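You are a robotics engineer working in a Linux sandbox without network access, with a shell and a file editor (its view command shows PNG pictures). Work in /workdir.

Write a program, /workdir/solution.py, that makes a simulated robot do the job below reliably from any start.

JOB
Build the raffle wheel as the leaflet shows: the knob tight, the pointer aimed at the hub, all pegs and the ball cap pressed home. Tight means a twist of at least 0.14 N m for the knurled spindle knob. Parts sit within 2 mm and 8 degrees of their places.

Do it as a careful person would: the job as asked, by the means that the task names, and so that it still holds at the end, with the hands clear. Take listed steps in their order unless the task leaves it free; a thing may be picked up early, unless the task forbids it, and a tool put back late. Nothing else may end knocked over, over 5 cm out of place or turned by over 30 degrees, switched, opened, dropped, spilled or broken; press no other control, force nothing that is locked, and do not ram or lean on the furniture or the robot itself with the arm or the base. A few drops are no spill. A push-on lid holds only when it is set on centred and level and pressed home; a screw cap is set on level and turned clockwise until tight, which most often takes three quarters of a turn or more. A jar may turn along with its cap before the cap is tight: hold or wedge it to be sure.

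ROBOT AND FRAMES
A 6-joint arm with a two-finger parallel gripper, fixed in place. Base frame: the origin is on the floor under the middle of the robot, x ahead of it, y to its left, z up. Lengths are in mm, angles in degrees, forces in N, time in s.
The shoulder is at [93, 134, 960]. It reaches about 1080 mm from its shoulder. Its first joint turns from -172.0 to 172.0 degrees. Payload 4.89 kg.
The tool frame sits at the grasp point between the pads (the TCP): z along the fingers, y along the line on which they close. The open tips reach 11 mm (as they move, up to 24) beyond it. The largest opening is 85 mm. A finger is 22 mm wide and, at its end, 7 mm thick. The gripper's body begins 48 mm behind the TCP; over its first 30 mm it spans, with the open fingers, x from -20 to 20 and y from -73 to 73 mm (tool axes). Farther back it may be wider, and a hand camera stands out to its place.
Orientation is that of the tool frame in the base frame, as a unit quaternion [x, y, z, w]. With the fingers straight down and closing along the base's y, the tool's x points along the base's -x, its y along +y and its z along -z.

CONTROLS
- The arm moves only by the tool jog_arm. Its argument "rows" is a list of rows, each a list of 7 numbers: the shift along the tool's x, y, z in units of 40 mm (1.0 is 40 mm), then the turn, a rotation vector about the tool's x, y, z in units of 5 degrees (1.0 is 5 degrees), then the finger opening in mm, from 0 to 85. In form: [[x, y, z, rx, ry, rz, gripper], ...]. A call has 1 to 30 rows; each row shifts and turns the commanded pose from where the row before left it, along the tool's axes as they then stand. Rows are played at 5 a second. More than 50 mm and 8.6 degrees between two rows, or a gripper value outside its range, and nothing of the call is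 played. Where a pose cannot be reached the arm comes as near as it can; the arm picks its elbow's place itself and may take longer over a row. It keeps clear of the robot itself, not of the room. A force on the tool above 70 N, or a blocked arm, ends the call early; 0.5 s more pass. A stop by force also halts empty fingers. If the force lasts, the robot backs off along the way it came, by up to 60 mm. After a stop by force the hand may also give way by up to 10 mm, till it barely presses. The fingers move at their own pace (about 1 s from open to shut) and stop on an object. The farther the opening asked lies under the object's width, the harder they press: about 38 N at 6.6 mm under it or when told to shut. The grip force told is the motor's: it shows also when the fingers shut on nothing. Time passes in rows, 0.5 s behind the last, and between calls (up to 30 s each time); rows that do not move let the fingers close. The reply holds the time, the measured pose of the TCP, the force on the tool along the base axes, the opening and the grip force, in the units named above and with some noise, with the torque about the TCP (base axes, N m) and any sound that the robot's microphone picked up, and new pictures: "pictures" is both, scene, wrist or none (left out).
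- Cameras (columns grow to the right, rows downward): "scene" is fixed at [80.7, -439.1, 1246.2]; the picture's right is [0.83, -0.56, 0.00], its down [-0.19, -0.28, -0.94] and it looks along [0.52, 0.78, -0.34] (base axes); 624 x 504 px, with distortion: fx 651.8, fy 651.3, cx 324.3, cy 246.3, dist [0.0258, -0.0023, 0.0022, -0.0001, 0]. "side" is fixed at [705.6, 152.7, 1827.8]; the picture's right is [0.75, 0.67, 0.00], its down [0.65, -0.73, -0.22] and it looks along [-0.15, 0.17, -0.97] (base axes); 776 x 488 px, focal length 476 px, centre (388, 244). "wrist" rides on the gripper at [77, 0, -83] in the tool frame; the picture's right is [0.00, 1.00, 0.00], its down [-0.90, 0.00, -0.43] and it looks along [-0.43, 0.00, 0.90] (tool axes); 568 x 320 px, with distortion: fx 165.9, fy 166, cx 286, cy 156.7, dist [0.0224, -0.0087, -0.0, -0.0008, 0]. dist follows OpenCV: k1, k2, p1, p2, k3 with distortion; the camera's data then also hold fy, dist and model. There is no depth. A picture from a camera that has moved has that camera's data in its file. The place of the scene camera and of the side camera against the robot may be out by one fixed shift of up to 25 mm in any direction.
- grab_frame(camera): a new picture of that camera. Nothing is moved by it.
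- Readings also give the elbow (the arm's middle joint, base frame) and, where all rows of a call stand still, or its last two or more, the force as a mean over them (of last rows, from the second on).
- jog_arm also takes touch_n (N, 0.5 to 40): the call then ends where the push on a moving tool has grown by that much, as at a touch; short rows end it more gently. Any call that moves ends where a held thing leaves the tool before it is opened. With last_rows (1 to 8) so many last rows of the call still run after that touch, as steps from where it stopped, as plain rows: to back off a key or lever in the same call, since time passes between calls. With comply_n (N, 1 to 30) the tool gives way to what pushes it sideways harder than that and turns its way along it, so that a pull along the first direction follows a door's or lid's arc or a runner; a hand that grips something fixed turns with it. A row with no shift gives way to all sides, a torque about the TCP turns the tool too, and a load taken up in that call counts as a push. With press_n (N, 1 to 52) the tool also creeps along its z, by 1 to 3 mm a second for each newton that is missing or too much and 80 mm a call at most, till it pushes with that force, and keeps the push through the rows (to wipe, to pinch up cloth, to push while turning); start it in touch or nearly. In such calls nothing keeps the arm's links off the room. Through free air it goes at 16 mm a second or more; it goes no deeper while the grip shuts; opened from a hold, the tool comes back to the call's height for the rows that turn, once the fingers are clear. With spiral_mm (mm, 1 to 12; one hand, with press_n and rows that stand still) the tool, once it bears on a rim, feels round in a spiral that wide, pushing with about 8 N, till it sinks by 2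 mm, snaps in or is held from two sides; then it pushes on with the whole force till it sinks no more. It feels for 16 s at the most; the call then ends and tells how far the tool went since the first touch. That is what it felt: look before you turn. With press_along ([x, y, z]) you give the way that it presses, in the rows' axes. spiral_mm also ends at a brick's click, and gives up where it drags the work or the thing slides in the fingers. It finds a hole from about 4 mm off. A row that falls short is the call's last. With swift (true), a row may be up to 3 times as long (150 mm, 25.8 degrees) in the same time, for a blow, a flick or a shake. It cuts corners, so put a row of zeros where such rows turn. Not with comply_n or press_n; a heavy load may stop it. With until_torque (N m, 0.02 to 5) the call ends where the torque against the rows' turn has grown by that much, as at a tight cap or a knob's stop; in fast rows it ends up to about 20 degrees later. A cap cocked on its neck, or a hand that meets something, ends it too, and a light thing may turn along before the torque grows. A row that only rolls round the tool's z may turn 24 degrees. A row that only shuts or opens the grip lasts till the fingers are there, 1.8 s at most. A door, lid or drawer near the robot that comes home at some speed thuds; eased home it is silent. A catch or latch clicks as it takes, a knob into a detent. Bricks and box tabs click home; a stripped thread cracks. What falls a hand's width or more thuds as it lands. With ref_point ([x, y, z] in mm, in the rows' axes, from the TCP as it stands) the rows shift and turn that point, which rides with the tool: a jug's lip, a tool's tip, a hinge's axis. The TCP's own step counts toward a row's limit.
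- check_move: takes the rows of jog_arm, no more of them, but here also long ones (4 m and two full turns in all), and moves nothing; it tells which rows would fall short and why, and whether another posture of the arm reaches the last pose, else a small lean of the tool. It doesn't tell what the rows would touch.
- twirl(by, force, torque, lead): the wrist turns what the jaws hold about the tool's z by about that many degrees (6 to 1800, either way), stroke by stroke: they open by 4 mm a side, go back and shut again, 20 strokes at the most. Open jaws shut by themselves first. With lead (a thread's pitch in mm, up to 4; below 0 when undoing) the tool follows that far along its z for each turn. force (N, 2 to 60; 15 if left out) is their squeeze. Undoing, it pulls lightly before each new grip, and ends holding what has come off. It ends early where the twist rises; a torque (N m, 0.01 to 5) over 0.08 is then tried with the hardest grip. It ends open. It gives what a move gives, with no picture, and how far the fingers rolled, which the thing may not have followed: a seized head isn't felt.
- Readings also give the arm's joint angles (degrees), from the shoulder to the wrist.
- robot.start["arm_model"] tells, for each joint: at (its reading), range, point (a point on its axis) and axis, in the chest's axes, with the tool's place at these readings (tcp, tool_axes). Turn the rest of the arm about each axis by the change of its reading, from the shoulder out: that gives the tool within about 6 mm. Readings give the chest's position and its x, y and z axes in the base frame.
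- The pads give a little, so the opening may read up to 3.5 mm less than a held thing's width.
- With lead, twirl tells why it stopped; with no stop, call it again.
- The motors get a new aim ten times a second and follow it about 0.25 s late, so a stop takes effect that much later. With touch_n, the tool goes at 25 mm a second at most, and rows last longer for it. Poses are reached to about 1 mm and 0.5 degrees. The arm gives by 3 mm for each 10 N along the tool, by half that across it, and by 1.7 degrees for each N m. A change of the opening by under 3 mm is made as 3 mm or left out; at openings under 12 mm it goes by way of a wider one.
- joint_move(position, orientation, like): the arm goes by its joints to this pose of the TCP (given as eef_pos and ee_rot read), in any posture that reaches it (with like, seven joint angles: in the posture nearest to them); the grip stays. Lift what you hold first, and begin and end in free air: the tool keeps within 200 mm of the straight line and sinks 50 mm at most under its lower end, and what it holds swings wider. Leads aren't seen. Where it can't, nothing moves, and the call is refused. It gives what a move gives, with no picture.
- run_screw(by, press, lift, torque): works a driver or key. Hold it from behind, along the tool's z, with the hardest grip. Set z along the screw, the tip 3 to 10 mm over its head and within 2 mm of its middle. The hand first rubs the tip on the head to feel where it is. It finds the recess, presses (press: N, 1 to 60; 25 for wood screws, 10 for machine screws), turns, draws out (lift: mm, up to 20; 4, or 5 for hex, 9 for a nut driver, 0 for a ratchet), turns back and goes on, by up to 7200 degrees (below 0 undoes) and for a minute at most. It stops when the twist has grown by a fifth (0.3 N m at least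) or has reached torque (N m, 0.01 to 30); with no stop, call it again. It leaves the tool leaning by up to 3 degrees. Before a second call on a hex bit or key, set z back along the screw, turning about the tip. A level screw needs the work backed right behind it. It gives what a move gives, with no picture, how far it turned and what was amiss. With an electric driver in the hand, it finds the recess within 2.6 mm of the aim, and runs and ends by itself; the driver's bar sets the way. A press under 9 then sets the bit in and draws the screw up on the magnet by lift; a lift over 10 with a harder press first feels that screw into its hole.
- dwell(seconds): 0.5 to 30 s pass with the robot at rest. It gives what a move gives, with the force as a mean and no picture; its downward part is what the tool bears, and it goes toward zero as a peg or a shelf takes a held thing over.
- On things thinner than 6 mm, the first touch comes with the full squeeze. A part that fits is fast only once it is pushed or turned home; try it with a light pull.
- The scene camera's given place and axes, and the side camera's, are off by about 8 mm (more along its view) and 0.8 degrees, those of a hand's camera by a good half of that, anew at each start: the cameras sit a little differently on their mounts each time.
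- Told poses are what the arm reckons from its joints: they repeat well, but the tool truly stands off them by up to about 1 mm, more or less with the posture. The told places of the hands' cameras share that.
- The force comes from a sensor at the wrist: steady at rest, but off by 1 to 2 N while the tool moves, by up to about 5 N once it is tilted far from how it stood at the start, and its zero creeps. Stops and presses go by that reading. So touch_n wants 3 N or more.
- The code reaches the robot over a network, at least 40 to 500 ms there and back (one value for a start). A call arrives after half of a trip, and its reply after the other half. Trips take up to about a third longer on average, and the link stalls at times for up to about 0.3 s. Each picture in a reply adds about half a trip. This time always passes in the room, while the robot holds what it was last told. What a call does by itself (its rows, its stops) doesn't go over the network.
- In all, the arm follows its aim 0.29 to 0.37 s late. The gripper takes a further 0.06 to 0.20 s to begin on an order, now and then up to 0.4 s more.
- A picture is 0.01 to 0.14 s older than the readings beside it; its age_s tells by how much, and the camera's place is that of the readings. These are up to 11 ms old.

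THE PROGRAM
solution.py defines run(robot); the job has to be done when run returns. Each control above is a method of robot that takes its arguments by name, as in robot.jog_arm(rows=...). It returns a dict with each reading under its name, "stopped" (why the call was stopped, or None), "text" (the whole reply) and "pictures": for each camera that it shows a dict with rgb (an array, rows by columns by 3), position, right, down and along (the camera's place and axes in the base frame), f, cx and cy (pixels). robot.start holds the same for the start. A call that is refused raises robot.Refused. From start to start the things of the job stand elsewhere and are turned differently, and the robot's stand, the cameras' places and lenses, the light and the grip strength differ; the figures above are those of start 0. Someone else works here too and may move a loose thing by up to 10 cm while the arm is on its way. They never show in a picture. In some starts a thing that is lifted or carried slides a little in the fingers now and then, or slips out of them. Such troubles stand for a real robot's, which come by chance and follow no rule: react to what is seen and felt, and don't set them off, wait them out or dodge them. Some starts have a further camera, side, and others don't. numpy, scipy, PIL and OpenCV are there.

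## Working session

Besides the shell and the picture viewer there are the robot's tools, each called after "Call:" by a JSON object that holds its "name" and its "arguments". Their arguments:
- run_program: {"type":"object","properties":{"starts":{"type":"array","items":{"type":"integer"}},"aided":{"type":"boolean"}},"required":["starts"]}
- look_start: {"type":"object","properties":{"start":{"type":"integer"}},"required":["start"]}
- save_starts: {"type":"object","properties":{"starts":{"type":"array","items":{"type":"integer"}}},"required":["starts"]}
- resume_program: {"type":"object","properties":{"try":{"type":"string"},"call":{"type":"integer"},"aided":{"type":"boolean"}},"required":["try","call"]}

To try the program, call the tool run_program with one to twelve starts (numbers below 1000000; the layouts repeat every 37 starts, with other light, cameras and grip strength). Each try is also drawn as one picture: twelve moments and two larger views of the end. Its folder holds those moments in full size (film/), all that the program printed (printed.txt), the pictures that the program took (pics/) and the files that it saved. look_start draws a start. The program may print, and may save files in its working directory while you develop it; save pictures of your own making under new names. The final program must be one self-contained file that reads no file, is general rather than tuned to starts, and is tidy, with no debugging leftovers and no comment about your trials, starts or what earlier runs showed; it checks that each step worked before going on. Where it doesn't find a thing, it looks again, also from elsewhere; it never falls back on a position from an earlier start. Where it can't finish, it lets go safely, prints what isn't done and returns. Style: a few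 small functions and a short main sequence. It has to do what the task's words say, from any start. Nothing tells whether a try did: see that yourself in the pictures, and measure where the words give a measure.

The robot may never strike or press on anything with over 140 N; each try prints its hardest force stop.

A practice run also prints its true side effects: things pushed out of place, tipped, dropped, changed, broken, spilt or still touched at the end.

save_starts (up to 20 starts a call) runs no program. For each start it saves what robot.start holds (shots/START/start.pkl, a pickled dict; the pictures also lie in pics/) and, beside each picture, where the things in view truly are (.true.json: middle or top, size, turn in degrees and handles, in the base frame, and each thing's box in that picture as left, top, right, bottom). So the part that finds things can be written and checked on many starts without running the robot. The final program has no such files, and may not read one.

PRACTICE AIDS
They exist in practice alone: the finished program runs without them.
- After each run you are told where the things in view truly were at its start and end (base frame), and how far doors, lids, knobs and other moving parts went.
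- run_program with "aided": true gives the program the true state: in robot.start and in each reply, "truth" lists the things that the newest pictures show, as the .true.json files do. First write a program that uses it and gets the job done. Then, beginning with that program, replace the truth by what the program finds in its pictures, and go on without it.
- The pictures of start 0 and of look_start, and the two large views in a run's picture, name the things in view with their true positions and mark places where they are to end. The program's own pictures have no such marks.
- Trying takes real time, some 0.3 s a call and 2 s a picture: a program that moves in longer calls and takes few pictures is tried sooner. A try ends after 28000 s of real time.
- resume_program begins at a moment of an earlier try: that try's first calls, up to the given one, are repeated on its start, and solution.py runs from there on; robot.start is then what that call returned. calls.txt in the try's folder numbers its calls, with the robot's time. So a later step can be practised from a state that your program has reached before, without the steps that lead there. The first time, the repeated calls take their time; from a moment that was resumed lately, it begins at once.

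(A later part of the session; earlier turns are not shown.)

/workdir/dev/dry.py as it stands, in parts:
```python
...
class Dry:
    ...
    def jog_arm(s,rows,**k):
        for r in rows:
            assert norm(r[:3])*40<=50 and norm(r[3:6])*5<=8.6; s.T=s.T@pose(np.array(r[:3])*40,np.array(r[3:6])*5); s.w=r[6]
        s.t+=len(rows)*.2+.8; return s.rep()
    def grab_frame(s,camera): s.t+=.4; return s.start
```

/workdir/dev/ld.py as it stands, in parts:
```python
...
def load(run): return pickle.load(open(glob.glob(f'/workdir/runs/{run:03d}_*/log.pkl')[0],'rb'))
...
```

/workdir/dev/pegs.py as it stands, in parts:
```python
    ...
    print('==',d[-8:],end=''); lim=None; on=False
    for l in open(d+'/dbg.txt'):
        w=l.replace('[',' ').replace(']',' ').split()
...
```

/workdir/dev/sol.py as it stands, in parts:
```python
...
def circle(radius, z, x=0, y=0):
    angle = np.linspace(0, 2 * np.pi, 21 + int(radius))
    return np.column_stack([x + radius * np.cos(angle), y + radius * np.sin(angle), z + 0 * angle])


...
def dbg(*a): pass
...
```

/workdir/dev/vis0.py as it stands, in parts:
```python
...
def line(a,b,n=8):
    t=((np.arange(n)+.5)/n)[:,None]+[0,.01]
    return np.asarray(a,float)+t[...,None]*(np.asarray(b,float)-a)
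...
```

```bash
cd /workdir && cat > dev/sinks.py <<'E'
"sinks.py run..: held pegs that were pushed on: the course of the push and what followed"
import sys,glob,re
rows=[]
for run in sys.argv[1:]:
  for d in sorted(glob.glob(f'/workdir/runs/{int(run):03d}_start*')):
    try: lines=open(d+'/dbg.txt').read().splitlines()
    except Exception: continue
    kind=None; seq=[]; last=None
    for l in lines:
        w=l.replace('[',' ').replace(']',' ').split()
        if len(w)<3: continue
        if 'cost' in w: kind=w[2]; lying='True' in w; last=None
        elif w[2]=='aimed': seq=[]
        elif w[2]=='press' and w[3]!='48' and last is None: seq.append((int(w[3]),float(w[4]),float(w[5]),'snap' in l))
        elif w[2]=='try' and kind=='peg':
            if w[5]=='True':
                last=dict(d=d[-12:],i=w[0],seq=seq,after=[],L=lying); rows.append(last)
        elif last is not None and w[2]=='press': last['after'].append((int(w[3]),float(w[4]),float(w[5]),'snap' in l))
        elif last is not None and w[2]=='SETBACK': last['fail']=' '.join(w[3:]); last=None
print(len(rows),'pushed on;',sum(r['seq'][-1][3] for r in rows),'snapped in hand')
for r in rows:
    if not r['seq'][-1][3]:
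        s8=[s for s in r['seq'] if s[0]==8]
        print(r['d'],r['i'],'L' if r['L'] else 'S',' '.join(f'{h:.1f}:{f:.0f}' for _,h,f,_ in s8[-4:]),'|',f"{r['seq'][-1][1]:.1f}:{r['seq'][-1][2]:.0f}",'| n',len(r['after']),'SNAP' if any(a[3] for a in r['after']) else '',r.get('fail',''))
E
python dev/sinks.py 30 31 33 36 38 41 43 | cut -c1-150
```

```text
761 pushed on; 709 snapped in hand
030_start119 1044 L 3.1:4 2.1:5 1.3:8 0.1:9 | -6.9:10 | n 8 SNAP no peg was found
030_start140 255 L 3.1:-0 1.3:-0 -0.5:1 -1.9:3 | -6.2:4 | n 9 SNAP 
030_start140 570 L 1.7:5 0.4:6 0.1:6 -0.5:9 | -5.2:5 | n 11 SNAP 
030_start256 302 L 2.1:5 0.7:5 -0.1:7 -0.3:8 | -7.1:6 | n 11 SNAP 
030_start257 206 L 3.7:4 3.3:6 2.1:7 1.7:9 | -6.2:6 | n 11 SNAP 
030_start257 266 L 1.7:7 1.7:8 0.8:8 0.3:10 | -8.0:-1 | n 8 SNAP 
030_start257 390 L 1.3:4 0.1:6 0.0:7 -0.4:9 | -7.5:7 | n 11 SNAP 
030_start258 347 L 6.4:2 5.7:3 4.1:6 3.9:8 | -5.1:11 | n 8  the peg is not where it was
031_start263 424 L 1.6:3 0.6:6 0.3:7 -0.7:9 | -6.6:6 | n 10 SNAP 
031_start263 585 S 4.1:2 3.3:4 2.1:7 1.7:10 | -5.6:12 | n 12 SNAP 
031_start288 304 L 4.2:5 3.4:5 2.9:6 2.3:9 | -6.0:8 | n 11 SNAP 
031_start288 420 L 2.4:5 1.7:7 0.8:7 0.2:10 | -7.9:5 | n 9 SNAP 
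031_start288 1035 L 2.6:5 1.9:6 1.6:7 1.1:9 | -7.0:6 | n 10 SNAP 
031_start289 674 L 2.1:3 1.7:6 0.6:7 0.1:9 | -5.9:11 | n 10 SNAP 
031_start290 253 L 2.4:1 0.8:2 0.4:6 -1.7:4 | -5.9:2 | n 7 SNAP 
031_start295 339 L 3.3:4 2.8:5 1.6:6 0.6:9 | -5.9:10 | n 10 SNAP 
033_start301 532 S 5.0:7 4.0:6 3.9:7 3.5:9 | -5.3:12 | n 11 SNAP 
033_start304 921 L 2.4:4 1.8:7 0.8:7 0.0:8 | -6.1:7 | n 9 SNAP 
033_start306 242 L 2.2:4 1.5:6 0.3:7 -0.2:8 | -5.9:-1 | n 8 SNAP 
033_start306 301 L 3.5:6 2.8:7 2.6:8 1.4:9 | -7.3:8 | n 10 SNAP 
033_start306 371 L 2.2:4 1.2:6 0.8:7 0.4:10 | -6.0:5 | n 10 SNAP 
033_start306 463 L 1.4:4 0.7:5 -0.2:7 -0.9:9 | -6.0:6 | n 7 SNAP 
033_start314 343 L 5.7:3 4.2:7 3.3:8 2.7:9 | -5.7:4 | n 8 SNAP 
033_start315 359 L 1.9:5 1.1:6 0.6:8 0.4:9 | -7.7:8 | n 16 SNAP 
033_start315 622 L 1.5:4 1.0:5 0.4:8 0.1:9 | -5.2:7 | n 11 SNAP 
033_start316 234 L 3.3:3 2.8:8 1.0:6 0.6:9 | -7.0:10 | n 15 SNAP 
033_start316 380 L 5.3:5 4.2:7 4.0:7 3.3:11 | -6.6:8 | n 10 SNAP 
033_start318 244 L 0.0:4 -0.5:5 -0.9:6 -2.0:8 | -5.3:-1 | n 6 SNAP 
036_start343 741 L 4.2:7 3.0:4 2.5:6 1.9:8 | -6.4:7 | n 9 SNAP 
036_start346 709 L 4.2:3 3.2:4 2.8:6 2.4:8 | -8.0:6 | n 10 SNAP 
038_start361 305 L 2.0:1 0.8:3 -0.6:3 -1.8:5 | -5.8:2 | n 7 SNAP 
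038_start361 392 L 1.7:5 1.5:5 0.8:6 0.2:9 | -5.1:4 | n 12 SNAP 
038_start361 537 L 1.4:4 0.4:6 -0.0:6 -1.1:7 | -5.8:1 | n 0  
038_start361 612 L 2.2:4 1.5:5 1.3:7 0.2:9 | -5.2:7 | n 10 SNAP 
038_start363 836 L 1.1:5 0.8:6 0.3:8 -1.0:9 | -7.9:8 | n 10 SNAP 
038_start365 365 L 3.0:5 1.4:5 0.7:7 0.6:9 | -5.1:5 | n 10 SNAP 
038_start365 787 S 3.4:6 2.9:6 2.6:7 2.4:9 | -5.2:6 | n 12 SNAP 
038_start368 423 L 3.6:6 2.1:6 1.9:7 0.8:9 | -5.5:5 | n 10 SNAP 
038_start368 478 L 4.1:3 2.8:5 2.8:6 1.7:8 | -6.1:8 | n 10 SNAP 
038_start368 551 L 3.7:1 2.5:4 1.4:6 0.6:8 | -6.2:8 | n 10 SNAP 
041_start370 356 L 3.0:4 2.4:6 1.9:7 1.0:9 | -6.0:8 | n 9 SNAP 
041_start370 453 L 1.6:2 0.6:3 -0.7:5 -1.1:5 | -5.8:2 | n 8 SNAP 
041_start372 427 L 1.5:6 0.3:6 0.1:7 -0.8:10 | -7.0:5 | n 11 SNAP 
041_start375 214 L 1.0:0 0.1:4 -0.2:6 -0.3:8 | -7.5:-0 | n 10 SNAP 
041_start375 634 L 4.9:5 4.0:6 3.6:6 3.0:8 | -5.0:7 | n 12 SNAP 
041_start375 712 S 3.0:6 2.8:7 2.6:8 1.6:8 | -5.1:10 | n 13 SNAP 
041_start376 314 L 3.0:5 2.6:7 0.7:7 0.6:9 | -7.1:6 | n 10 SNAP 
041_start378 283 L 3.9:6 2.8:6 2.3:7 2.1:9 | -6.4:8 | n 11 SNAP 
041_start400 366 L 5.8:5 4.9:5 4.2:6 3.5:8 | -6.8:10 | n 13 SNAP 
043_start383 325 L 2.9:5 2.6:6 2.1:8 1.2:9 | -5.9:8 | n 10 SNAP 
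043_start391 272 L 3.9:5 3.2:6 3.0:7 2.7:9 | -5.0:20 | n 10 SNAP 
043_start502 685 L 5.0:6 3.9:5 3.4:7 3.0:10 | -5.1:8 | n 15 SNAP 
```

```bash
cd /workdir && cat > dev/sinks2.py <<'E'
import sys,glob,re,numpy as np,pickle
rows=[]
for run in sys.argv[1:]:
  for d in sorted(glob.glob(f'/workdir/runs/{int(run):03d}_start*')):
    try: lines=open(d+'/dbg.txt').read().splitlines()
    except Exception: continue
    kind=None; seq=[]; last=None; peg=0
    for l in lines:
        w=l.replace('[',' ').replace(']',' ').split()
        if len(w)<3: continue
        if 'cost' in w: kind=w[2]; lying='True' in w; last=None; peg+=1
        elif w[2]=='aimed': seq=[]
        elif w[2]=='press' and w[3]!='48' and last is None: seq.append((int(w[3]),float(w[4]),float(w[5]),'snap' in l))
        elif w[2]=='try' and kind=='peg':
            r=dict(d=d[-12:],i=int(w[0]),seq=seq,L=lying,ok=w[5]=='True',peg=peg,snap=seq[-1][3] if seq else False); rows.append(r)
            if r['ok']: last=r
        elif last is not None and w[2]=='press': last['snap']|='snap' in l
pickle.dump(rows,open('/tmp/sinks.pkl','wb'))
import cv2
im=np.full((700,1400,3),255,np.uint8)
for k,L in enumerate((False,True)):
    for x in range(-3,9): cv2.line(im,(k*700+int((x+3)*58),0),(k*700+int((x+3)*58),700),(220,220,220)); cv2.putText(im,str(x),(k*700+int((x+3)*58),695),0,.5,(0,0,0))
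    for y in range(0,7): cv2.line(im,(k*700,660-y*100),(k*700+700,660-y*100),(220,220,220)); cv2.putText(im,str(y),(k*700,660-y*100),0,.5,(0,0,0))
    for r in rows:
        s=[s for s in r['seq'] if s[0]==8]
        if r['L']!=L or not s: continue
        on=[];
        for _,h,f,_ in s:
            if on or f>2.5: on.append(h)
        c=(0,0,255) if not r['ok'] else (0,160,0) if r['snap'] else (255,0,0)
        cv2.circle(im,(k*700+int((s[-1][1]+3)*58),660-int(np.ptp(on or [0])*100+np.random.uniform(-4,4))),2 if c!=(255,0,0) else 7,c,-1)
cv2.imwrite('/tmp/a.png',im); print(len(rows))
E
python dev/sinks2.py 30 31 33 36 38 41 43
```

```text
1545
```

View /tmp/a.png

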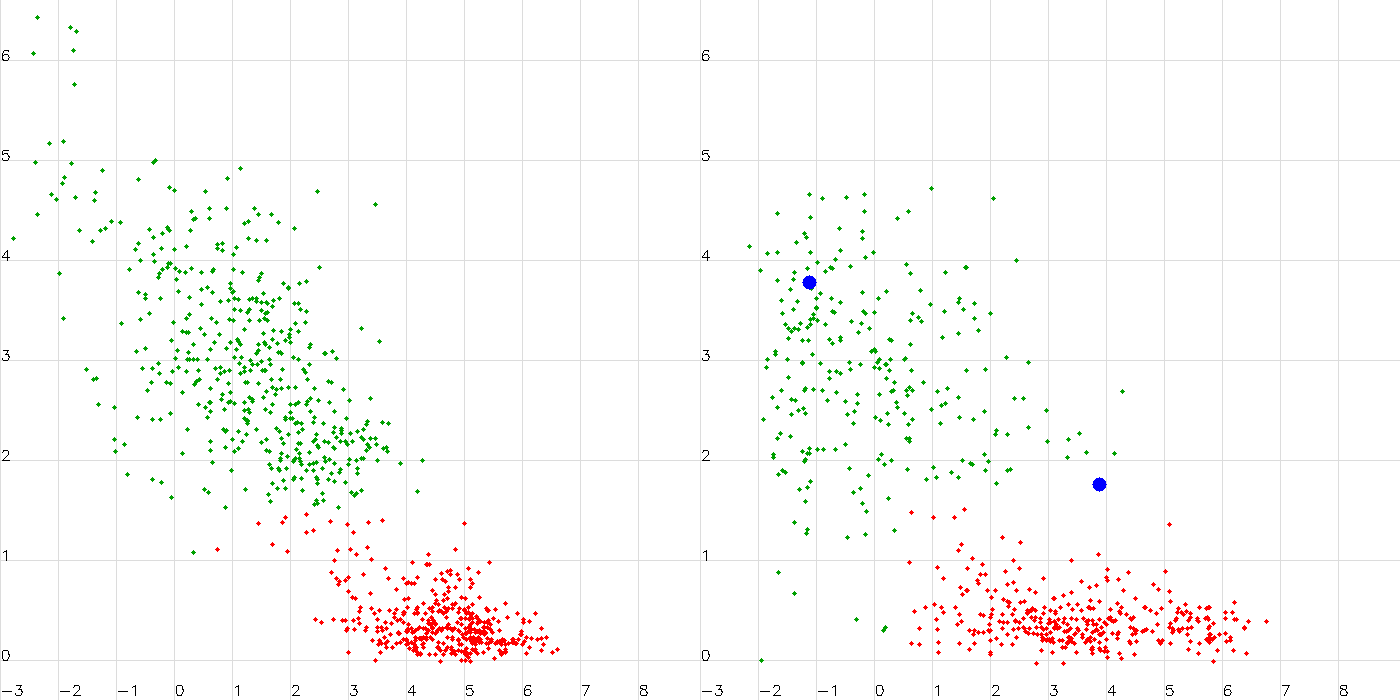

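```bash
cd /workdir && python - <<'E'
import pickle,numpy as np,itertools
rows=pickle.load(open('/tmp/sinks.pkl','rb'))
def f(r):
    s=[s for s in r['seq'] if s[0]==8]; on=[]
    for _,h,F,_ in s:
        if on or F>2.5: on.append(h)
    return s[-1][1],np.ptp(on or [0])
for k,g in itertools.groupby(rows,key=lambda r:(r['d'],r['peg'])):
    g=[r for r in g if r['seq']]
    if not g: continue
    if g[0]['L'] and (len(g)>=5 or any(r['ok'] and f(r)[1]<1.5 for r in g)):
        print(k[0],g[0]['i'],' '.join(f"{f(r)[0]:.1f}/{f(r)[1]:.1f}{'+' if r['ok'] else ''}{'S' if r['seq'][-1][3] else ''}" for r in g))
E
```

```text
030_start122 247 2.5/1.2 2.3/0.6 3.3/0.3 3.4/0.5 0.6/2.2+S
030_start140 237 1.8/0.3 -1.9/0.0+
031_start260 353 2.9/0.4 1.4/1.4 3.7/0.4 3.3/0.4 3.8/0.1 4.0/0.1 2.6/0.5 3.6/0.2 3.7/0.6 2.6/0.5
031_start261 196 -1.6/0.9+S
031_start261 220 2.0/0.3 1.1/0.4 1.2/0.5 0.7/0.5 2.0/0.4 -0.5/2.5+S
031_start261 400 -1.4/1.4+S
031_start267 209 5.4/0.5 5.0/0.5 5.1/0.3 6.0/0.3 5.4/0.1 5.6/0.1 5.8/0.3 5.8/0.3 5.3/0.3 5.9/0.0
031_start267 417 0.2/0.3+S
031_start288 834 5.1/1.4 6.2/0.4 5.9/0.2 6.1/0.4 4.7/0.5 6.1/0.2 6.2/0.2 5.7/0.4 5.8/0.2 6.2/0.5
031_start290 1139 -0.5/1.2+S
031_start295 195 4.4/0.9 4.1/0.4 3.2/0.4 3.8/0.3 2.9/0.5 3.9/0.1 -1.2/2.7+S
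033_start309 297 1.9/0.9 0.9/0.5 0.6/0.2 0.8/0.3 -1.4/0.7+S
033_start309 391 2.0/0.6 2.9/0.2 2.2/0.4 2.6/0.6 2.3/0.5 2.8/0.4 2.8/0.3 2.9/0.4 2.7/0.4 3.6/0.4
033_start309 610 3.8/0.5 3.4/0.2 3.0/0.4 2.4/0.8 2.5/0.9 3.3/0.0 -0.1/3.3+S
033_start312 180 3.6/0.3 4.1/0.3 4.3/0.0 3.8/0.4 3.3/0.7 -0.7/3.9+S
033_start313 424 -0.1/1.3+S
033_start314 236 3.7/0.2 4.5/0.3 4.7/0.3 4.1/0.4 -0.2/3.0+S
033_start315 229 4.1/0.4 3.4/0.2 3.4/0.3 2.0/0.1 3.2/0.2 2.3/0.4 3.0/0.2 3.3/0.1 0.4/2.6+
033_start315 444 2.4/0.5 -1.2/1.3+S
033_start316 275 5.7/0.5 5.5/0.5 5.6/0.5 6.4/0.1 6.5/0.4 5.6/0.4 6.4/0.3 3.3/2.0+
036_start345 670 1.8/0.5 1.5/1.1 1.7/1.0 2.5/0.3 -1.0/3.6+S
036_start347 537 2.6/0.3 1.1/0.2 0.8/0.2 2.9/0.1 2.3/0.3 -1.4/3.3+S
036_start347 667 6.1/0.5 5.7/0.5 5.6/0.4 5.1/0.3 5.8/0.2 5.6/0.4 1.5/2.4+S
038_start355 220 2.9/0.2 3.1/0.2 3.4/0.2 3.5/0.3 0.4/1.3+S
038_start356 431 3.4/0.2 3.7/0.3 3.0/0.2 3.9/0.3 4.5/0.6 2.0/2.0+S
038_start361 239 2.9/0.3 2.5/0.2 1.0/0.6 1.7/0.3 -1.8/2.6+
038_start363 242 2.1/0.2 2.0/0.4 1.1/0.1 1.6/0.3 -1.9/2.4+S
038_start363 333 1.7/0.2 0.2/0.3+S
038_start365 296 3.8/0.1 1.0/1.4 2.9/0.3 2.9/0.5 0.6/2.4+
038_start366 295 2.8/0.7 3.4/0.2 3.0/0.3 3.1/0.5 -1.0/3.5+S
041_start373 1022 3.6/0.2 3.8/0.1 -1.1/1.3+S
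041_start375 214 -0.3/0.4+
041_start375 533 4.2/0.3 3.5/0.4 3.4/0.6 5.4/0.6 5.1/0.7 5.4/0.4 3.0/2.2+
041_start376 406 4.8/0.3 5.4/0.3 5.8/0.2 5.1/0.2 5.2/0.5 1.3/2.7+S
041_start378 665 2.4/0.4 3.1/0.3 3.7/0.4 3.0/0.2 3.4/0.2 3.7/0.2 -1.2/2.5+S
041_start393 289 5.2/0.3 4.2/0.5 4.2/0.5 3.7/0.5 4.4/0.2 4.7/0.3 3.9/0.2 3.8/0.1 4.0/0.4 3.7/0.5
043_start391 200 4.6/0.3 4.7/0.5 5.3/0.5 5.5/0.2 2.7/2.3+
043_start502 397 5.8/0.4 5.8/0.3 6.1/0.3 5.2/0.5 5.7/0.2 5.8/0.3 6.2/0.1 5.8/0.5 5.8/0.4 5.9/0.1
043_start502 616 4.8/0.8 5.8/0.4 5.8/0.5 5.8/0.2 3.0/2.5+
```

```bash
cd /workdir && grep -n twirl runs/042_start391/calls.txt; cat dev/xres.py | head -40; cat dev/build.sh; python - <<'E'
import json,glob,numpy as np
np.set_printoptions(suppress=True,precision=2,linewidth=200)
L=open('runs/042_start391/calls.txt').read().splitlines()
prev=0
for f in sorted(glob.glob('runs/042_start391/pics/*_wrist.json'),key=lambda f:int(f.split('/')[-1].split('_')[0])):
    i=int(f.split('/')[-1].split('_')[0])
    if 225<i<760:
        j=json.load(open(f)); j=j.get('camera',j)
        print(i,i-prev,L[i-1].split()[1],np.array(j['position']).round(0),np.array(j['along']),end=' | ' if i-prev<5 else '\n')
    prev=i
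E
```

```text
253:253 520.1 s twirl
255:255 575.5 s twirl
257:257 630.1 s twirl
259:259 644.2 s twirl
"xres.py run start call experiment.py : solution.py = program + restore(robot) with the state after that call + experiment"
import sys,os; sys.path.insert(0,'/workdir/dev')
from dv import *
run_,n,call=map(int,sys.argv[1:4]); R=Run(run_,n)
leaf=pickle.load(open(f'/workdir/runs/{run_:03d}_start{n}/bench.pkl','rb'))[2]
op=[e for e in R.L[:call+1] if e[0]=='jog_arm'][-1][1]['rows'][-1][6]
open('/tmp/restore.py','w').write(f'''

def restore(robot):
    import pickle
    (E, z, h, T), leaf, mount = pickle.loads({pickle.dumps((R.S[call+1],leaf,R.mount))!r})
    robot.start = robot.jog_arm(rows=[[0, 0, 0, 0, 0, 0, {op}]], pictures='both')
    arm, bench = Arm(robot), Bench(); arm.mount = mount
    arm.errors, arm.opening, arm.held = E, {op}, h and Thing(*h)
    arm.held_width = arm.reply['width']
    bench.table, bench.leaflet, bench.things = z, leaf, [Thing(*t[:3]) for t in T]
    for t, u in zip(bench.things, T): t.on = None if u[3] is None else bench.things[u[3]]
    return arm, bench

''')
os.system(f'/workdir/dev/build.sh /tmp/restore.py {sys.argv[4]}')
#!/bin/bash
# build.sh [final|extra files...]; lines with dbg are dropped from the final build
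cd /workdir; cat src/*.py > dev/sol.py
if [ "$1" = final ]; then grep -v dbg dev/sol.py > solution.py; else cat dev/sol.py "$@" dev/rec.py > solution.py; fi
printf '\n\ndef dbg(*a): pass\ndbg_bench = dbg\n' >> dev/sol.py
226 3 428.3 [1049.  252.  971.] [ 0.25  0.22 -0.94] | 228 2 429.9 [1048.  254.  927.] [ 0.26  0.22 -0.94] | 233 5 437.9 [1047.  253.  917.] [ 0.26  0.22 -0.94]
235 2 442.9 [778.  70. 996.] [ 0.23  0.25 -0.94] | 238 3 444.8 [919.   9. 990.] [ 0.23  0.25 -0.94] | 246 8 459.1 [918.   9. 969.] [ 0.23  0.25 -0.94]
248 2 460.8 [726. 188. 929.] [-0.21 -0.37 -0.91] | 250 2 463.2 [727. 189. 884.] [-0.22 -0.37 -0.9 ] | 256 6 576.6 [727. 188. 871.] [-0.22 -0.37 -0.9 ]
258 2 631.2 [922.  24. 953.] [-0.41 -0.13 -0.9 ] | 261 3 647.0 [1004.   42.  946.] [-0.41 -0.12 -0.9 ] | 268 7 660.9 [1003.   43.  960.] [-0.41 -0.12 -0.9 ]
271 3 668.0 [ 510. -220.  928.] [-0.38 -0.2  -0.9 ] | 273 2 670.2 [ 508. -220.  888.] [-0.37 -0.21 -0.9 ] | 278 5 677.8 [ 508. -219.  877.] [-0.37 -0.21 -0.9 ]
280 2 680.0 [921.  15. 961.] [-0.29 -0.31 -0.9 ] | 283 3 683.3 [981.  76. 951.] [-0.29 -0.31 -0.91] | 301 18 714.0 [ 661. -106.  956.] [-0.07 -0.01 -1.  ]
303 2 717.1 [ 661. -106.  912.] [-0.07 -0.01 -1.  ] | 308 5 722.3 [ 661. -106.  902.] [-0.07 -0.01 -1.  ]
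311 3 725.8 [ 932. -174.  854.] [ 0.47  0.88 -0.08] | 314 3 729.4 [ 874. -197.  811.] [ 0.46  0.88 -0.08] | 331 17 748.1 [ 414. -307.  850.] [ 0.94 -0.04 -0.33]
333 2 750.3 [ 415. -311.  805.] [ 0.94 -0.02 -0.33] | 339 6 760.4 [ 414. -311.  794.] [ 0.94 -0.03 -0.33]
341 2 762.9 [820.  27. 995.] [ 0.1  -0.32 -0.94] | 344 3 766.2 [841. -12. 951.] [ 0.1  -0.31 -0.94] | 355 11 778.1 [840. -11. 948.] [ 0.1  -0.31 -0.94]
357 2 780.2 [819.  28. 995.] [ 0.1  -0.31 -0.94] | 360 3 783.5 [840. -11. 952.] [ 0.1  -0.31 -0.94] | 406 46 847.3 [ 840.  -50. 1010.] [-0.04 -0.06 -1.  ]
408 2 849.5 [840. -45. 965.] [-0.04 -0.07 -1.  ] | 440 32 890.7 [ 839.  -45. 1011.] [-0.03 -0.07 -1.  ]
442 2 892.9 [840. -45. 964.] [-0.04 -0.06 -1.  ] | 475 33 938.9 [ 840.  -46. 1010.] [-0.03 -0.07 -1.  ]
477 2 941.9 [840. -45. 965.] [-0.03 -0.07 -1.  ] | 510 33 990.7 [ 845.  -47. 1010.] [-0.02 -0.08 -1.  ]
512 2 992.8 [845. -46. 965.] [-0.02 -0.08 -1.  ] | 521 9 1016.2 [ 537. -515. 1153.] [ 0.16  0.18 -0.97]
523 2 1018.8 [ 635. -405. 1158.] [ 0.12  0.2  -0.97] | 525 2 1021.9 [ 706. -273. 1157.] [ 0.08  0.22 -0.97] | 527 2 1023.6 [ 750. -132. 1158.] [ 0.03  0.24 -0.97] | 529 2 1025.9 [ 763.   18. 1158.] [-0.02  0.23 -0.97] | 531 2 1028.1 [ 743.  165. 1158.] [-0.07  0.23 -0.97] | 533 2 1030.2 [ 693.  305. 1158.] [-0.12  0.21 -0.97] | 535 2 1032.6 [ 614.  432. 1158.] [-0.15  0.18 -0.97] | 538 3 1035.9 [ 909.   13. 1004.] [-0.    0.16 -0.99] | 540 2 1038.8 [ 867. -168.  994.] [ 0.13  0.48 -0.87] | 542 2 1040.7 [890.  89. 992.] [ 0.15 -0.56 -0.82] | 544 2 1042.8 [1047.   -6. 1012.] [ 0.07  0.04 -1.  ] | 546 2 1045.0 [ 750.   96. 1019.] [-0.03 -0.14 -0.99] | 548 2 1047.2 [ 736.  -92. 1019.] [-0.11 -0.1  -0.99] | 550 2 1049.5 [ 572. -143.  987.] [-0.1  -0.1  -0.99] | 552 2 1052.5 [ 537. -314.  988.] [-0.13 -0.08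 -0.99] | 554 2 1054.3 [ 690. -399.  989.] [-0.13 -0.03 -0.99] | 556 2 1056.0 [ 821. -279.  988.] [-0.12 -0.08 -0.99] | 558 2 1058.6 [ 746. -123.  989.] [-0.1  -0.1  -0.99] | 560 2 1060.7 [ 857.  -17. 1011.] [ 0.03  0.07 -1.  ] | 562 2 1062.9 [857. -15. 966.] [ 0.03  0.07 -1.  ] | 568 6 1069.6 [857. -16. 957.] [ 0.03  0.07 -1.  ]
570 2 1072.6 [835. -39. 997.] [ 0.04  0.07 -1.  ] | 573 3 1075.5 [854. -19. 953.] [ 0.04  0.07 -1.  ] | 583 10 1086.5 [855. -18. 950.] [ 0.03  0.07 -1.  ]
585 2 1089.5 [813. -19. 997.] [ 0.04  0.07 -1.  ] | 588 3 1092.5 [856. -18. 953.] [ 0.03  0.07 -1.  ] | 598 10 1104.4 [856. -19. 949.] [ 0.03  0.07 -1.  ]
600 2 1106.1 [815. -20. 997.] [ 0.04  0.08 -1.  ] | 603 3 1109.4 [856. -18. 952.] [ 0.03  0.07 -1.  ] | 614 11 1121.4 [856. -18. 948.] [ 0.03  0.07 -1.  ]
616 2 1124.4 [814. -19. 997.] [ 0.04  0.07 -1.  ] | 619 3 1127.4 [855. -20. 953.] [ 0.04  0.08 -1.  ] | 629 10 1139.5 [855. -21. 950.] [ 0.04  0.08 -1.  ]
631 2 1141.2 [814. -19. 997.] [ 0.04  0.07 -1.  ] | 634 3 1144.5 [856. -20. 953.] [ 0.03  0.07 -1.  ] | 645 11 1156.3 [857. -19. 947.] [ 0.03  0.07 -1.  ]
647 2 1158.5 [815. -18. 997.] [ 0.04  0.07 -1.  ] | 650 3 1161.7 [855. -20. 953.] [ 0.04  0.07 -1.  ] | 660 10 1176.8 [854. -21. 948.] [ 0.04  0.07 -1.  ]
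662 2 1179.0 [855. -60. 997.] [ 0.04  0.08 -1.  ] | 666 4 1183.3 [855. -19. 953.] [ 0.04  0.08 -1.  ] | 677 11 1199.4 [855. -20. 949.] [ 0.04  0.08 -1.  ]
679 2 1202.6 [815. -19. 997.] [ 0.04  0.07 -1.  ] | 682 3 1210.2 [856. -20. 953.] [ 0.04  0.08 -1.  ] | 722 40 1300.1 [ 860.  -22. 1010.] [ 0.05  0.07 -1.  ]
724 2 1321.4 [857. -24. 965.] [ 0.05  0.06 -1.  ] | 731 7 1332.3 [ 617. -426. 1156.] [ 0.14  0.2  -0.97]
733 2 1335.7 [ 681. -329. 1158.] [ 0.09  0.21 -0.97] | 735 2 1341.9 [ 725. -226. 1158.] [ 0.06  0.24 -0.97] | 737 2 1345.8 [ 754. -114. 1157.] [ 0.02  0.24 -0.97] | 739 2 1350.2 [ 762.    0. 1158.] [-0.01  0.24 -0.97] | 741 2 1351.9 [ 753.  116. 1158.] [-0.05  0.23 -0.97] | 743 2 1356.4 [ 726.  225. 1158.] [-0.09  0.22 -0.97] | 745 2 1359.8 [ 680.  332. 1157.] [-0.13  0.2  -0.97] | 747 2 1365.2 [ 911.   13. 1008.] [-0.04  0.15 -0.99] | 749 2 1367.0 [867.  80. 990.] [ 0.29 -0.5  -0.81] | 751 2 1369.5 [ 867. -168.  994.] [ 0.13  0.48 -0.87] | 753 2 1372.3 [1032.   55. 1014.] [ 0.06  0.06 -1.  ] | 755 2 1374.4 [ 719.   18. 1018.] [-0.03 -0.14 -0.99] | 758 3 1377.7 [ 790. -156. 1020.] [-0.07 -0.12 -0.99] | 
```

```bash
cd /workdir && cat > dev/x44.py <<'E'
import numpy as np
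from scipy.spatial.transform import Rotation


def run(robot):
    np.set_printoptions(suppress=True, precision=2, linewidth=200)
    r = robot.start
    R = Rotation.from_quat(r['ee_rot']).as_matrix()
    print(r['eef_pos'], r['force'], r['width'], r['joint angles'], R[:, 2])
    f0, z0, push = r['force'][2], r['eef_pos'][2], 0

    def look():
        q = robot.grab_frame(camera='wrist')
        for t in q.get('truth', []):
            if 'wheel' in t['name'] and t['centre'][0] > 780: print('   ', t['name'], t['centre'], t['yaw'], t['tilt'], t['foot_top_z'])
    look()
    for limit, n in ((8, 8), (22, 6)):
        for _ in range(n):
            if push >= limit: break
            d = np.clip((limit + 1 - push) / 4, 1.1, 2.5)
            r = robot.jog_arm(rows=[[*(np.array([0, 0, -d]) @ R / 40).tolist(), 0, 0, 0, 0]])
            push = r['force'][2] - f0
            print(limit, r['eef_pos'], round(r['eef_pos'][2] - z0, 2), round(push, 1), r['force'], r['ft_torque'], r['width'], r.get('heard'))
        look()
E
cp dev/x44.py solution.py; sed -n 355,380p runs/042_start391/calls.txt | tr '\n' ';'; sed -n 680,700p runs/042_start391/calls.txt | tr '\n' ';'
```

```text
355 778.1 s jog_arm;356 779.2 s jog_arm;357 780.2 s jog_arm;358 781.3 s jog_arm;359 782.4 s jog_arm;360 783.5 s jog_arm;361 784.5 s jog_arm;362 786.4 s jog_arm;363 789.5 s jog_arm;364 789.7 s grab_frame;365 792.0 s jog_arm;366 792.2 s grab_frame;367 794.2 s jog_arm;368 796.1 s jog_arm;369 797.5 s jog_arm;370 798.8 s jog_arm;371 800.5 s jog_arm;372 802.7 s jog_arm;373 804.2 s jog_arm;374 805.3 s jog_arm;375 806.4 s jog_arm;376 807.4 s jog_arm;377 808.5 s jog_arm;378 809.6 s jog_arm;379 810.7 s jog_arm;380 811.7 s jog_arm;680 1208.4 s jog_arm;681 1208.6 s grab_frame;682 1210.2 s jog_arm;683 1210.4 s grab_frame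;684 1212.1 s jog_arm;685 1212.3 s grab_frame;686 1213.9 s jog_arm;687 1214.1 s grab_frame;688 1215.9 s jog_arm;689 1216.1 s grab_frame;690 1217.8 s jog_arm;691 1218.0 s grab_frame;692 1219.6 s jog_arm;693 1219.8 s grab_frame;694 1221.5 s jog_arm;695 1221.7 s grab_frame;696 1226.0 s jog_arm;697 1226.3 s grab_frame;698 1232.5 s jog_arm;699 1232.7 s grab_frame;700 1236.7 s jog_arm;
```

Call:
{"name": "resume_program", "arguments": {"try": "042_start391", "call": 363, "aided": true}}

```text
start 391: the program ran to its end; ended at 806 s after 17 calls; force stops 0; side effects: none; picture: runs/044_start391/film.png
truly, at the start (base frame, mm): raffle wheel base middle [832.0, 26.0, 790.0], turned -132.0 degrees; brass thrust collar middle [550.0, -16.0, 755.0], turned 137.0 degrees; number wheel middle [1058.0, 264.0, 766.0], turned -19.0 degrees; blue fibre washer middle [688.0, 123.0, 752.0], turned 75.0 degrees; green pillar middle [620.0, -143.0, 765.0], turned -48.0 degrees; brass pointer middle [554.0, -110.0, 755.0], turned -163.0 degrees; knurled spindle knob middle [442.0, -257.0, 760.0], turned 91.0 degrees; wheel peg middle [699.0, -163.0, 772.0], turned -135.0 degrees; wheel peg middle [666.0, -195.0, 772.0], turned -135.0 degrees; wheel peg middle [634.0, -228.0, 772.0], turned -135.0 degrees; wheel peg middle [601.0, -260.0, 772.0], turned -135.0 degrees; wheel peg middle [669.0, -103.0, 756.0], turned -167.0 degrees; wheel peg middle [699.0, -228.0, 772.0], turned -135.0 degrees; wheel peg middle [666.0, -260.0, 772.0], turned -135.0 degrees; wheel peg middle [548.0, -313.0, 756.0], turned -2.0 degrees; wheel peg middle [764.0, -228.0, 772.0], turned -135.0 degrees
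truly, at the end (base frame, mm): raffle wheel base middle [912.0, 3.0, 790.0], turned -133.0 degrees; brass thrust collar middle [929.0, 21.0, 776.0], turned 136.0 degrees; number wheel middle [929.0, 22.0, 797.0], turned -14.0 degrees; blue fibre washer middle [929.0, 21.0, 815.0], turned 29.0 degrees; green pillar middle [620.0, -143.0, 765.0], turned -48.0 degrees; brass pointer middle [554.0, -110.0, 755.0], turned -163.0 degrees; knurled spindle knob middle [929.0, 21.0, 829.0], turned 116.0 degrees; wheel peg middle [699.0, -163.0, 772.0], turned -135.0 degrees; wheel peg middle [666.0, -195.0, 772.0], turned -135.0 degrees; wheel peg middle [634.0, -228.0, 772.0], turned -135.0 degrees; wheel peg middle [601.0, -260.0, 772.0], turned -135.0 degrees; wheel peg middle [931.0, -76.0, 801.0], turned -119.0 degrees; wheel peg middle [699.0, -228.0, 772.0], turned -135.0 degrees; wheel peg middle [666.0, -260.0, 772.0], turned -135.0 degrees; wheel peg middle [846.0, -28.0, 805.0], turned 108.0 degrees; wheel peg middle [764.0, -228.0, 772.0], turned -135.0 degrees
[851.3, -26.9, 900.7] [-0.1, 1.1, 1.7] 24.1 [-3.7, 56.6, 0.0, 42.2, 85.9, 116.8, -63.5] [-0.23 -0.44 -0.87]
    raffle wheel base [912.0, 3.0, 790.0] -133.0 0 [750.0, 830.0]
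    number wheel [929.0, 22.0, 797.0] -14.0 0 [781.0, 813.0]
    wheel peg [931.0, -76.0, 801.0] -119.0 0 [784.0, 817.0]
    wheel peg [846.0, -28.0, 805.0] 108.0 5 [788.0, 822.0]
8 [851.1, -26.7, 898.7] -2.0 -0.1 [0.0, 0.9, 1.6] [-0.01, -0.06, 0.06] 0.0 None
8 [851.2, -26.6, 896.2] -4.5 0.0 [-0.4, 1.0, 1.7] [0.0, -0.12, 0.09] 0.0 None
8 [851.1, -26.4, 894.1] -6.6 -0.3 [-0.7, 1.2, 1.4] [-0.06, -0.13, 0.12] 0.0 None
8 [851.0, -26.6, 891.6] -9.1 0.0 [0.2, 0.9, 1.7] [0.01, -0.05, 0.04] 0.0 None
8 [851.2, -26.9, 889.5] -11.2 0.2 [-0.3, 0.8, 1.9] [0.06, -0.12, 0.09] 0.0 None
8 [851.1, -26.8, 887.4] -13.3 -0.3 [0.0, 0.8, 1.4] [0.02, -0.05, 0.07] 0.0 None
8 [851.4, -26.5, 884.8] -15.9 0.0 [-0.3, 1.1, 1.7] [-0.01, -0.11, 0.09] 0.0 None
8 [850.9, -26.7, 882.7] -18.0 0.0 [-0.1, 0.8, 1.7] [0.03, -0.08, 0.06] 0.0 None
    raffle wheel base [912.0, 3.0, 790.0] -133.0 0 [750.0, 830.0]
    number wheel [929.0, 22.0, 797.0] -14.0 0 [781.0, 813.0]
    wheel peg [931.0, -76.0, 801.0] -119.0 0 [784.0, 817.0]
    wheel peg [846.0, -28.0, 805.0] 108.0 5 [788.0, 822.0]
22 [851.1, -26.5, 880.4] -20.3 0.2 [-0.2, 0.5, 1.9] [0.08, -0.09, 0.06] 0.0 None
22 [851.0, -26.7, 877.4] -23.3 -0.4 [-0.2, 0.6, 1.3] [0.03, -0.08, 0.07] 0.0 None
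22 [851.1, -26.5, 875.4] -25.3 -0.2 [0.0, 1.0, 1.5] [-0.01, -0.07, 0.06] 0.0 None
22 [851.0, -26.5, 872.2] -28.5 -0.7 [-0.2, 0.9, 1.0] [-0.02, -0.07, 0.09] 0.0 None
22 [851.1, -26.8, 870.2] -30.5 -0.4 [-0.1, 1.0, 1.3] [0.0, -0.07, 0.1] 0.0 None
22 [850.9, -26.5, 867.5] -33.2 0.1 [-0.1, 0.4, 1.8] [0.11, -0.07, 0.06] 0.0 None
    raffle wheel base [912.0, 3.0, 790.0] -133.0 0 [750.0, 830.0]
    number wheel [929.0, 22.0, 797.0] -14.0 0 [781.0, 813.0]
    wheel peg [931.0, -76.0, 801.0] -119.0 0 [784.0, 817.0]
    wheel peg [846.0, -28.0, 805.0] 108.0 5 [788.0, 822.0]
```

```bash
cd /workdir && cp dev/final_042.py solution.py && python - <<'E'
import json,glob,numpy as np
np.set_printoptions(suppress=True,precision=2,linewidth=200)
L=[l.split() for l in open('runs/042_start391/calls.txt').read().splitlines()]
G=[l for l in L if l[-1]=='grab_frame']
F=sorted(glob.glob('runs/042_start391/pics/*_wrist.json'),key=lambda f:int(f.split('/')[-1].split('_')[0]))[1:]
print(len(G),len(F),L[-1],F[-1])
prev=0
for g,f in zip(G,F):
    i=int(g[0])
    if 285<i<690:
        j=json.load(open(f)); j=j.get('camera',j)
        print(i,f.split('/')[-1][:4],i-prev,g[1],np.array(j['position']).round(0),np.array(j['along']))
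    prev=i
E
```

```text
557 557 ['1901', '3649.7', 's', 'jog_arm'] runs/042_start391/pics/1969_wrist.json
292 331_ 17 698.0 [ 414. -307.  850.] [ 0.94 -0.04 -0.33]
294 333_ 2 699.7 [ 415. -311.  805.] [ 0.94 -0.02 -0.33]
299 339_ 5 707.8 [ 414. -311.  794.] [ 0.94 -0.03 -0.33]
301 341_ 2 714.0 [820.  27. 995.] [ 0.1  -0.32 -0.94]
304 344_ 3 717.3 [841. -12. 951.] [ 0.1  -0.31 -0.94]
315 355_ 11 729.6 [840. -11. 948.] [ 0.1  -0.31 -0.94]
317 357_ 2 732.6 [819.  28. 995.] [ 0.1  -0.31 -0.94]
320 360_ 3 735.9 [840. -11. 952.] [ 0.1  -0.31 -0.94]
364 406_ 44 789.7 [ 840.  -50. 1010.] [-0.04 -0.06 -1.  ]
366 408_ 2 792.2 [840. -45. 965.] [-0.04 -0.07 -1.  ]
397 440_ 31 832.4 [ 839.  -45. 1011.] [-0.03 -0.07 -1.  ]
399 442_ 2 834.9 [840. -45. 964.] [-0.04 -0.06 -1.  ]
431 475_ 32 876.4 [ 840.  -46. 1010.] [-0.03 -0.07 -1.  ]
433 477_ 2 878.9 [840. -45. 965.] [-0.03 -0.07 -1.  ]
465 510_ 32 920.2 [ 845.  -47. 1010.] [-0.02 -0.08 -1.  ]
467 512_ 2 922.7 [845. -46. 965.] [-0.02 -0.08 -1.  ]
476 521_ 9 939.1 [ 537. -515. 1153.] [ 0.16  0.18 -0.97]
478 523_ 2 942.1 [ 635. -405. 1158.] [ 0.12  0.2  -0.97]
480 525_ 2 944.1 [ 706. -273. 1157.] [ 0.08  0.22 -0.97]
482 527_ 2 946.2 [ 750. -132. 1158.] [ 0.03  0.24 -0.97]
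484 529_ 2 948.3 [ 763.   18. 1158.] [-0.02  0.23 -0.97]
486 531_ 2 950.4 [ 743.  165. 1158.] [-0.07  0.23 -0.97]
488 533_ 2 953.4 [ 693.  305. 1158.] [-0.12  0.21 -0.97]
490 535_ 2 955.5 [ 614.  432. 1158.] [-0.15  0.18 -0.97]
492 538_ 2 960.6 [ 909.   13. 1004.] [-0.    0.16 -0.99]
494 540_ 2 966.9 [ 867. -168.  994.] [ 0.13  0.48 -0.87]
496 542_ 2 970.2 [890.  89. 992.] [ 0.15 -0.56 -0.82]
498 544_ 2 976.1 [1047.   -6. 1012.] [ 0.07  0.04 -1.  ]
500 546_ 2 979.0 [ 750.   96. 1019.] [-0.03 -0.14 -0.99]
502 548_ 2 981.3 [ 736.  -92. 1019.] [-0.11 -0.1  -0.99]
504 550_ 2 983.7 [ 572. -143.  987.] [-0.1  -0.1  -0.99]
506 552_ 2 986.0 [ 537. -314.  988.] [-0.13 -0.08 -0.99]
508 554_ 2 988.3 [ 690. -399.  989.] [-0.13 -0.03 -0.99]
510 556_ 2 990.7 [ 821. -279.  988.] [-0.12 -0.08 -0.99]
512 558_ 2 992.8 [ 746. -123.  989.] [-0.1  -0.1  -0.99]
514 560_ 2 1006.3 [ 857.  -17. 1011.] [ 0.03  0.07 -1.  ]
516 562_ 2 1008.8 [857. -15. 966.] [ 0.03  0.07 -1.  ]
521 568_ 5 1016.2 [857. -16. 957.] [ 0.03  0.07 -1.  ]
523 570_ 2 1018.8 [835. -39. 997.] [ 0.04  0.07 -1.  ]
526 573_ 3 1022.0 [854. -19. 953.] [ 0.04  0.07 -1.  ]
536 583_ 10 1032.8 [855. -18. 950.] [ 0.03  0.07 -1.  ]
538 585_ 2 1035.9 [813. -19. 997.] [ 0.04  0.07 -1.  ]
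541 588_ 3 1039.1 [856. -18. 953.] [ 0.03  0.07 -1.  ]
551 598_ 10 1049.7 [856. -19. 949.] [ 0.03  0.07 -1.  ]
553 600_ 2 1052.7 [815. -20. 997.] [ 0.04  0.08 -1.  ]
556 603_ 3 1056.0 [856. -18. 952.] [ 0.03  0.07 -1.  ]
566 614_ 10 1066.6 [856. -18. 948.] [ 0.03  0.07 -1.  ]
568 616_ 2 1069.6 [814. -19. 997.] [ 0.04  0.07 -1.  ]
571 619_ 3 1072.8 [855. -20. 953.] [ 0.04  0.08 -1.  ]
581 629_ 10 1083.5 [855. -21. 950.] [ 0.04  0.08 -1.  ]
583 631_ 2 1086.5 [814. -19. 997.] [ 0.04  0.07 -1.  ]
586 634_ 3 1089.7 [856. -20. 953.] [ 0.03  0.07 -1.  ]
597 645_ 11 1101.6 [857. -19. 947.] [ 0.03  0.07 -1.  ]
599 647_ 2 1104.6 [815. -18. 997.] [ 0.04  0.07 -1.  ]
602 650_ 3 1107.8 [855. -20. 953.] [ 0.04  0.07 -1.  ]
612 660_ 10 1118.4 [854. -21. 948.] [ 0.04  0.07 -1.  ]
614 662_ 2 1121.4 [855. -60. 997.] [ 0.04  0.08 -1.  ]
617 666_ 3 1124.6 [855. -19. 953.] [ 0.04  0.08 -1.  ]
628 677_ 11 1136.7 [855. -20. 949.] [ 0.04  0.08 -1.  ]
630 679_ 2 1139.7 [815. -19. 997.] [ 0.04  0.07 -1.  ]
633 682_ 3 1142.9 [856. -20. 953.] [ 0.04  0.08 -1.  ]
672 722_ 39 1191.5 [ 860.  -22. 1010.] [ 0.05  0.07 -1.  ]
674 724_ 2 1194.0 [857. -24. 965.] [ 0.05  0.06 -1.  ]
681 731_ 7 1208.6 [ 617. -426. 1156.] [ 0.14  0.2  -0.97]
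683 733_ 2 1210.4 [ 681. -329. 1158.] [ 0.09  0.21 -0.97]
685 735_ 2 1212.3 [ 725. -226. 1158.] [ 0.06  0.24 -0.97]
687 737_ 2 1214.1 [ 754. -114. 1157.] [ 0.02  0.24 -0.97]
689 739_ 2 1216.1 [ 762.    0. 1158.] [-0.01  0.24 -0.97]
```

```bash
cd /workdir && sed -n 320,400p runs/042_start391/calls.txt | awk '{printf "%s:%.1f%s ", $1, $2-p, ($4=="jog_arm"?"":"G"); p=$2}'; echo; sed -n 628,680p runs/042_start391/calls.txt | awk '{printf "%s:%.1f%s ", $1, $2-p, ($4=="jog_arm"?"":"G"); p=$2}'; ls runs/044_start391; cat > dev/x44.py <<'E'
import numpy as np
from scipy.spatial.transform import Rotation


def run(robot):
    np.set_printoptions(suppress=True, precision=2, linewidth=200)
    r = robot.start
    R = Rotation.from_quat(r['ee_rot']).as_matrix()
    print(r['eef_pos'], 'tip', np.array(r['eef_pos']) + 24.5 * R[:, 2], r['force'], r['width'], r['joint angles'], R[:, 2], R[:, 1])
    f0, z0, push = r['force'][2], r['eef_pos'][2], 0

    def look():
        q = robot.grab_frame(camera='wrist')
        for t in q.get('truth', []):
            if 'wheel' in t['name'] and t['centre'][0] > 780: print('   ', t['name'], t['centre'], t['yaw'], t['tilt'], t['foot_top_z'])
    look()
    for _ in range(26):
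        if push >= 62: break
        d = np.clip((63 - push) / 4, 1.1, 2.0)
        r = robot.jog_arm(rows=[[*(np.array([0, 0, -d]) @ R / 40).tolist(), 0, 0, 0, 0]])
        push = r['force'][2] - f0
        print(np.array(r['eef_pos']) + 24.5 * Rotation.from_quat(r['ee_rot']).as_matrix()[:, 2], round(push, 1), r['force'], r['ft_torque'], r.get('heard'), r['stopped'])
        if _ % 4 == 3: look()
        if r['stopped'] or r.get('heard'): break
    look()
E
cp dev/x44.py solution.py
```

```text
320:735.9G 321:1.5 322:1.1 323:1.0 324:1.1 325:1.1 326:1.1 327:1.0 328:1.1 329:1.1 330:1.0 331:1.1 332:1.1 333:1.1 334:1.1 335:1.0 336:1.1 337:2.2 338:1.7 339:3.0 340:1.4 341:1.1 342:1.1 343:1.1 344:1.1 345:1.0 346:1.1 347:1.1 348:1.1 349:1.1 350:1.1 351:1.0 352:1.1 353:1.1 354:1.1 355:1.1 356:1.1 357:1.0 358:1.1 359:1.1 360:1.1 361:1.0 362:1.9 363:3.1 364:0.2G 365:2.3 366:0.2G 367:2.0 368:1.9 369:1.4 370:1.3 371:1.7 372:2.2 373:1.5 374:1.1 375:1.1 376:1.0 377:1.1 378:1.1 379:1.1 380:1.0 381:1.1 382:1.1 383:1.1 384:1.1 385:1.0 386:1.1 387:1.1 388:1.1 389:1.1 390:1.0 391:1.1 392:1.1 393:1.1 394:1.1 395:1.8 396:3.5 397:0.2G 398:2.3 399:0.2G 400:2.0 
628:1136.7G 629:2.8 630:0.2G 631:1.5 632:1.5 633:0.2G 634:1.6 635:1.1 636:1.0 637:1.1 638:1.1 639:1.1 640:1.1 641:1.0 642:1.1 643:1.1 644:1.1 645:1.0 646:1.1 647:1.1 648:1.1 649:1.1 650:1.0 651:1.1 652:1.1 653:1.0 654:1.1 655:1.1 656:1.1 657:2.9 658:1.7 659:2.6 660:1.4 661:1.1 662:1.1 663:1.1 664:1.0 665:1.1 666:1.1 667:1.1 668:1.1 669:1.1 670:1.8 671:2.9 672:0.2G 673:2.3 674:0.2G 675:2.0 676:1.8 677:1.6 678:1.5 679:1.7 680:5.8 calls.txt
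film
film.png
pics
printed.txt
solution.py
```

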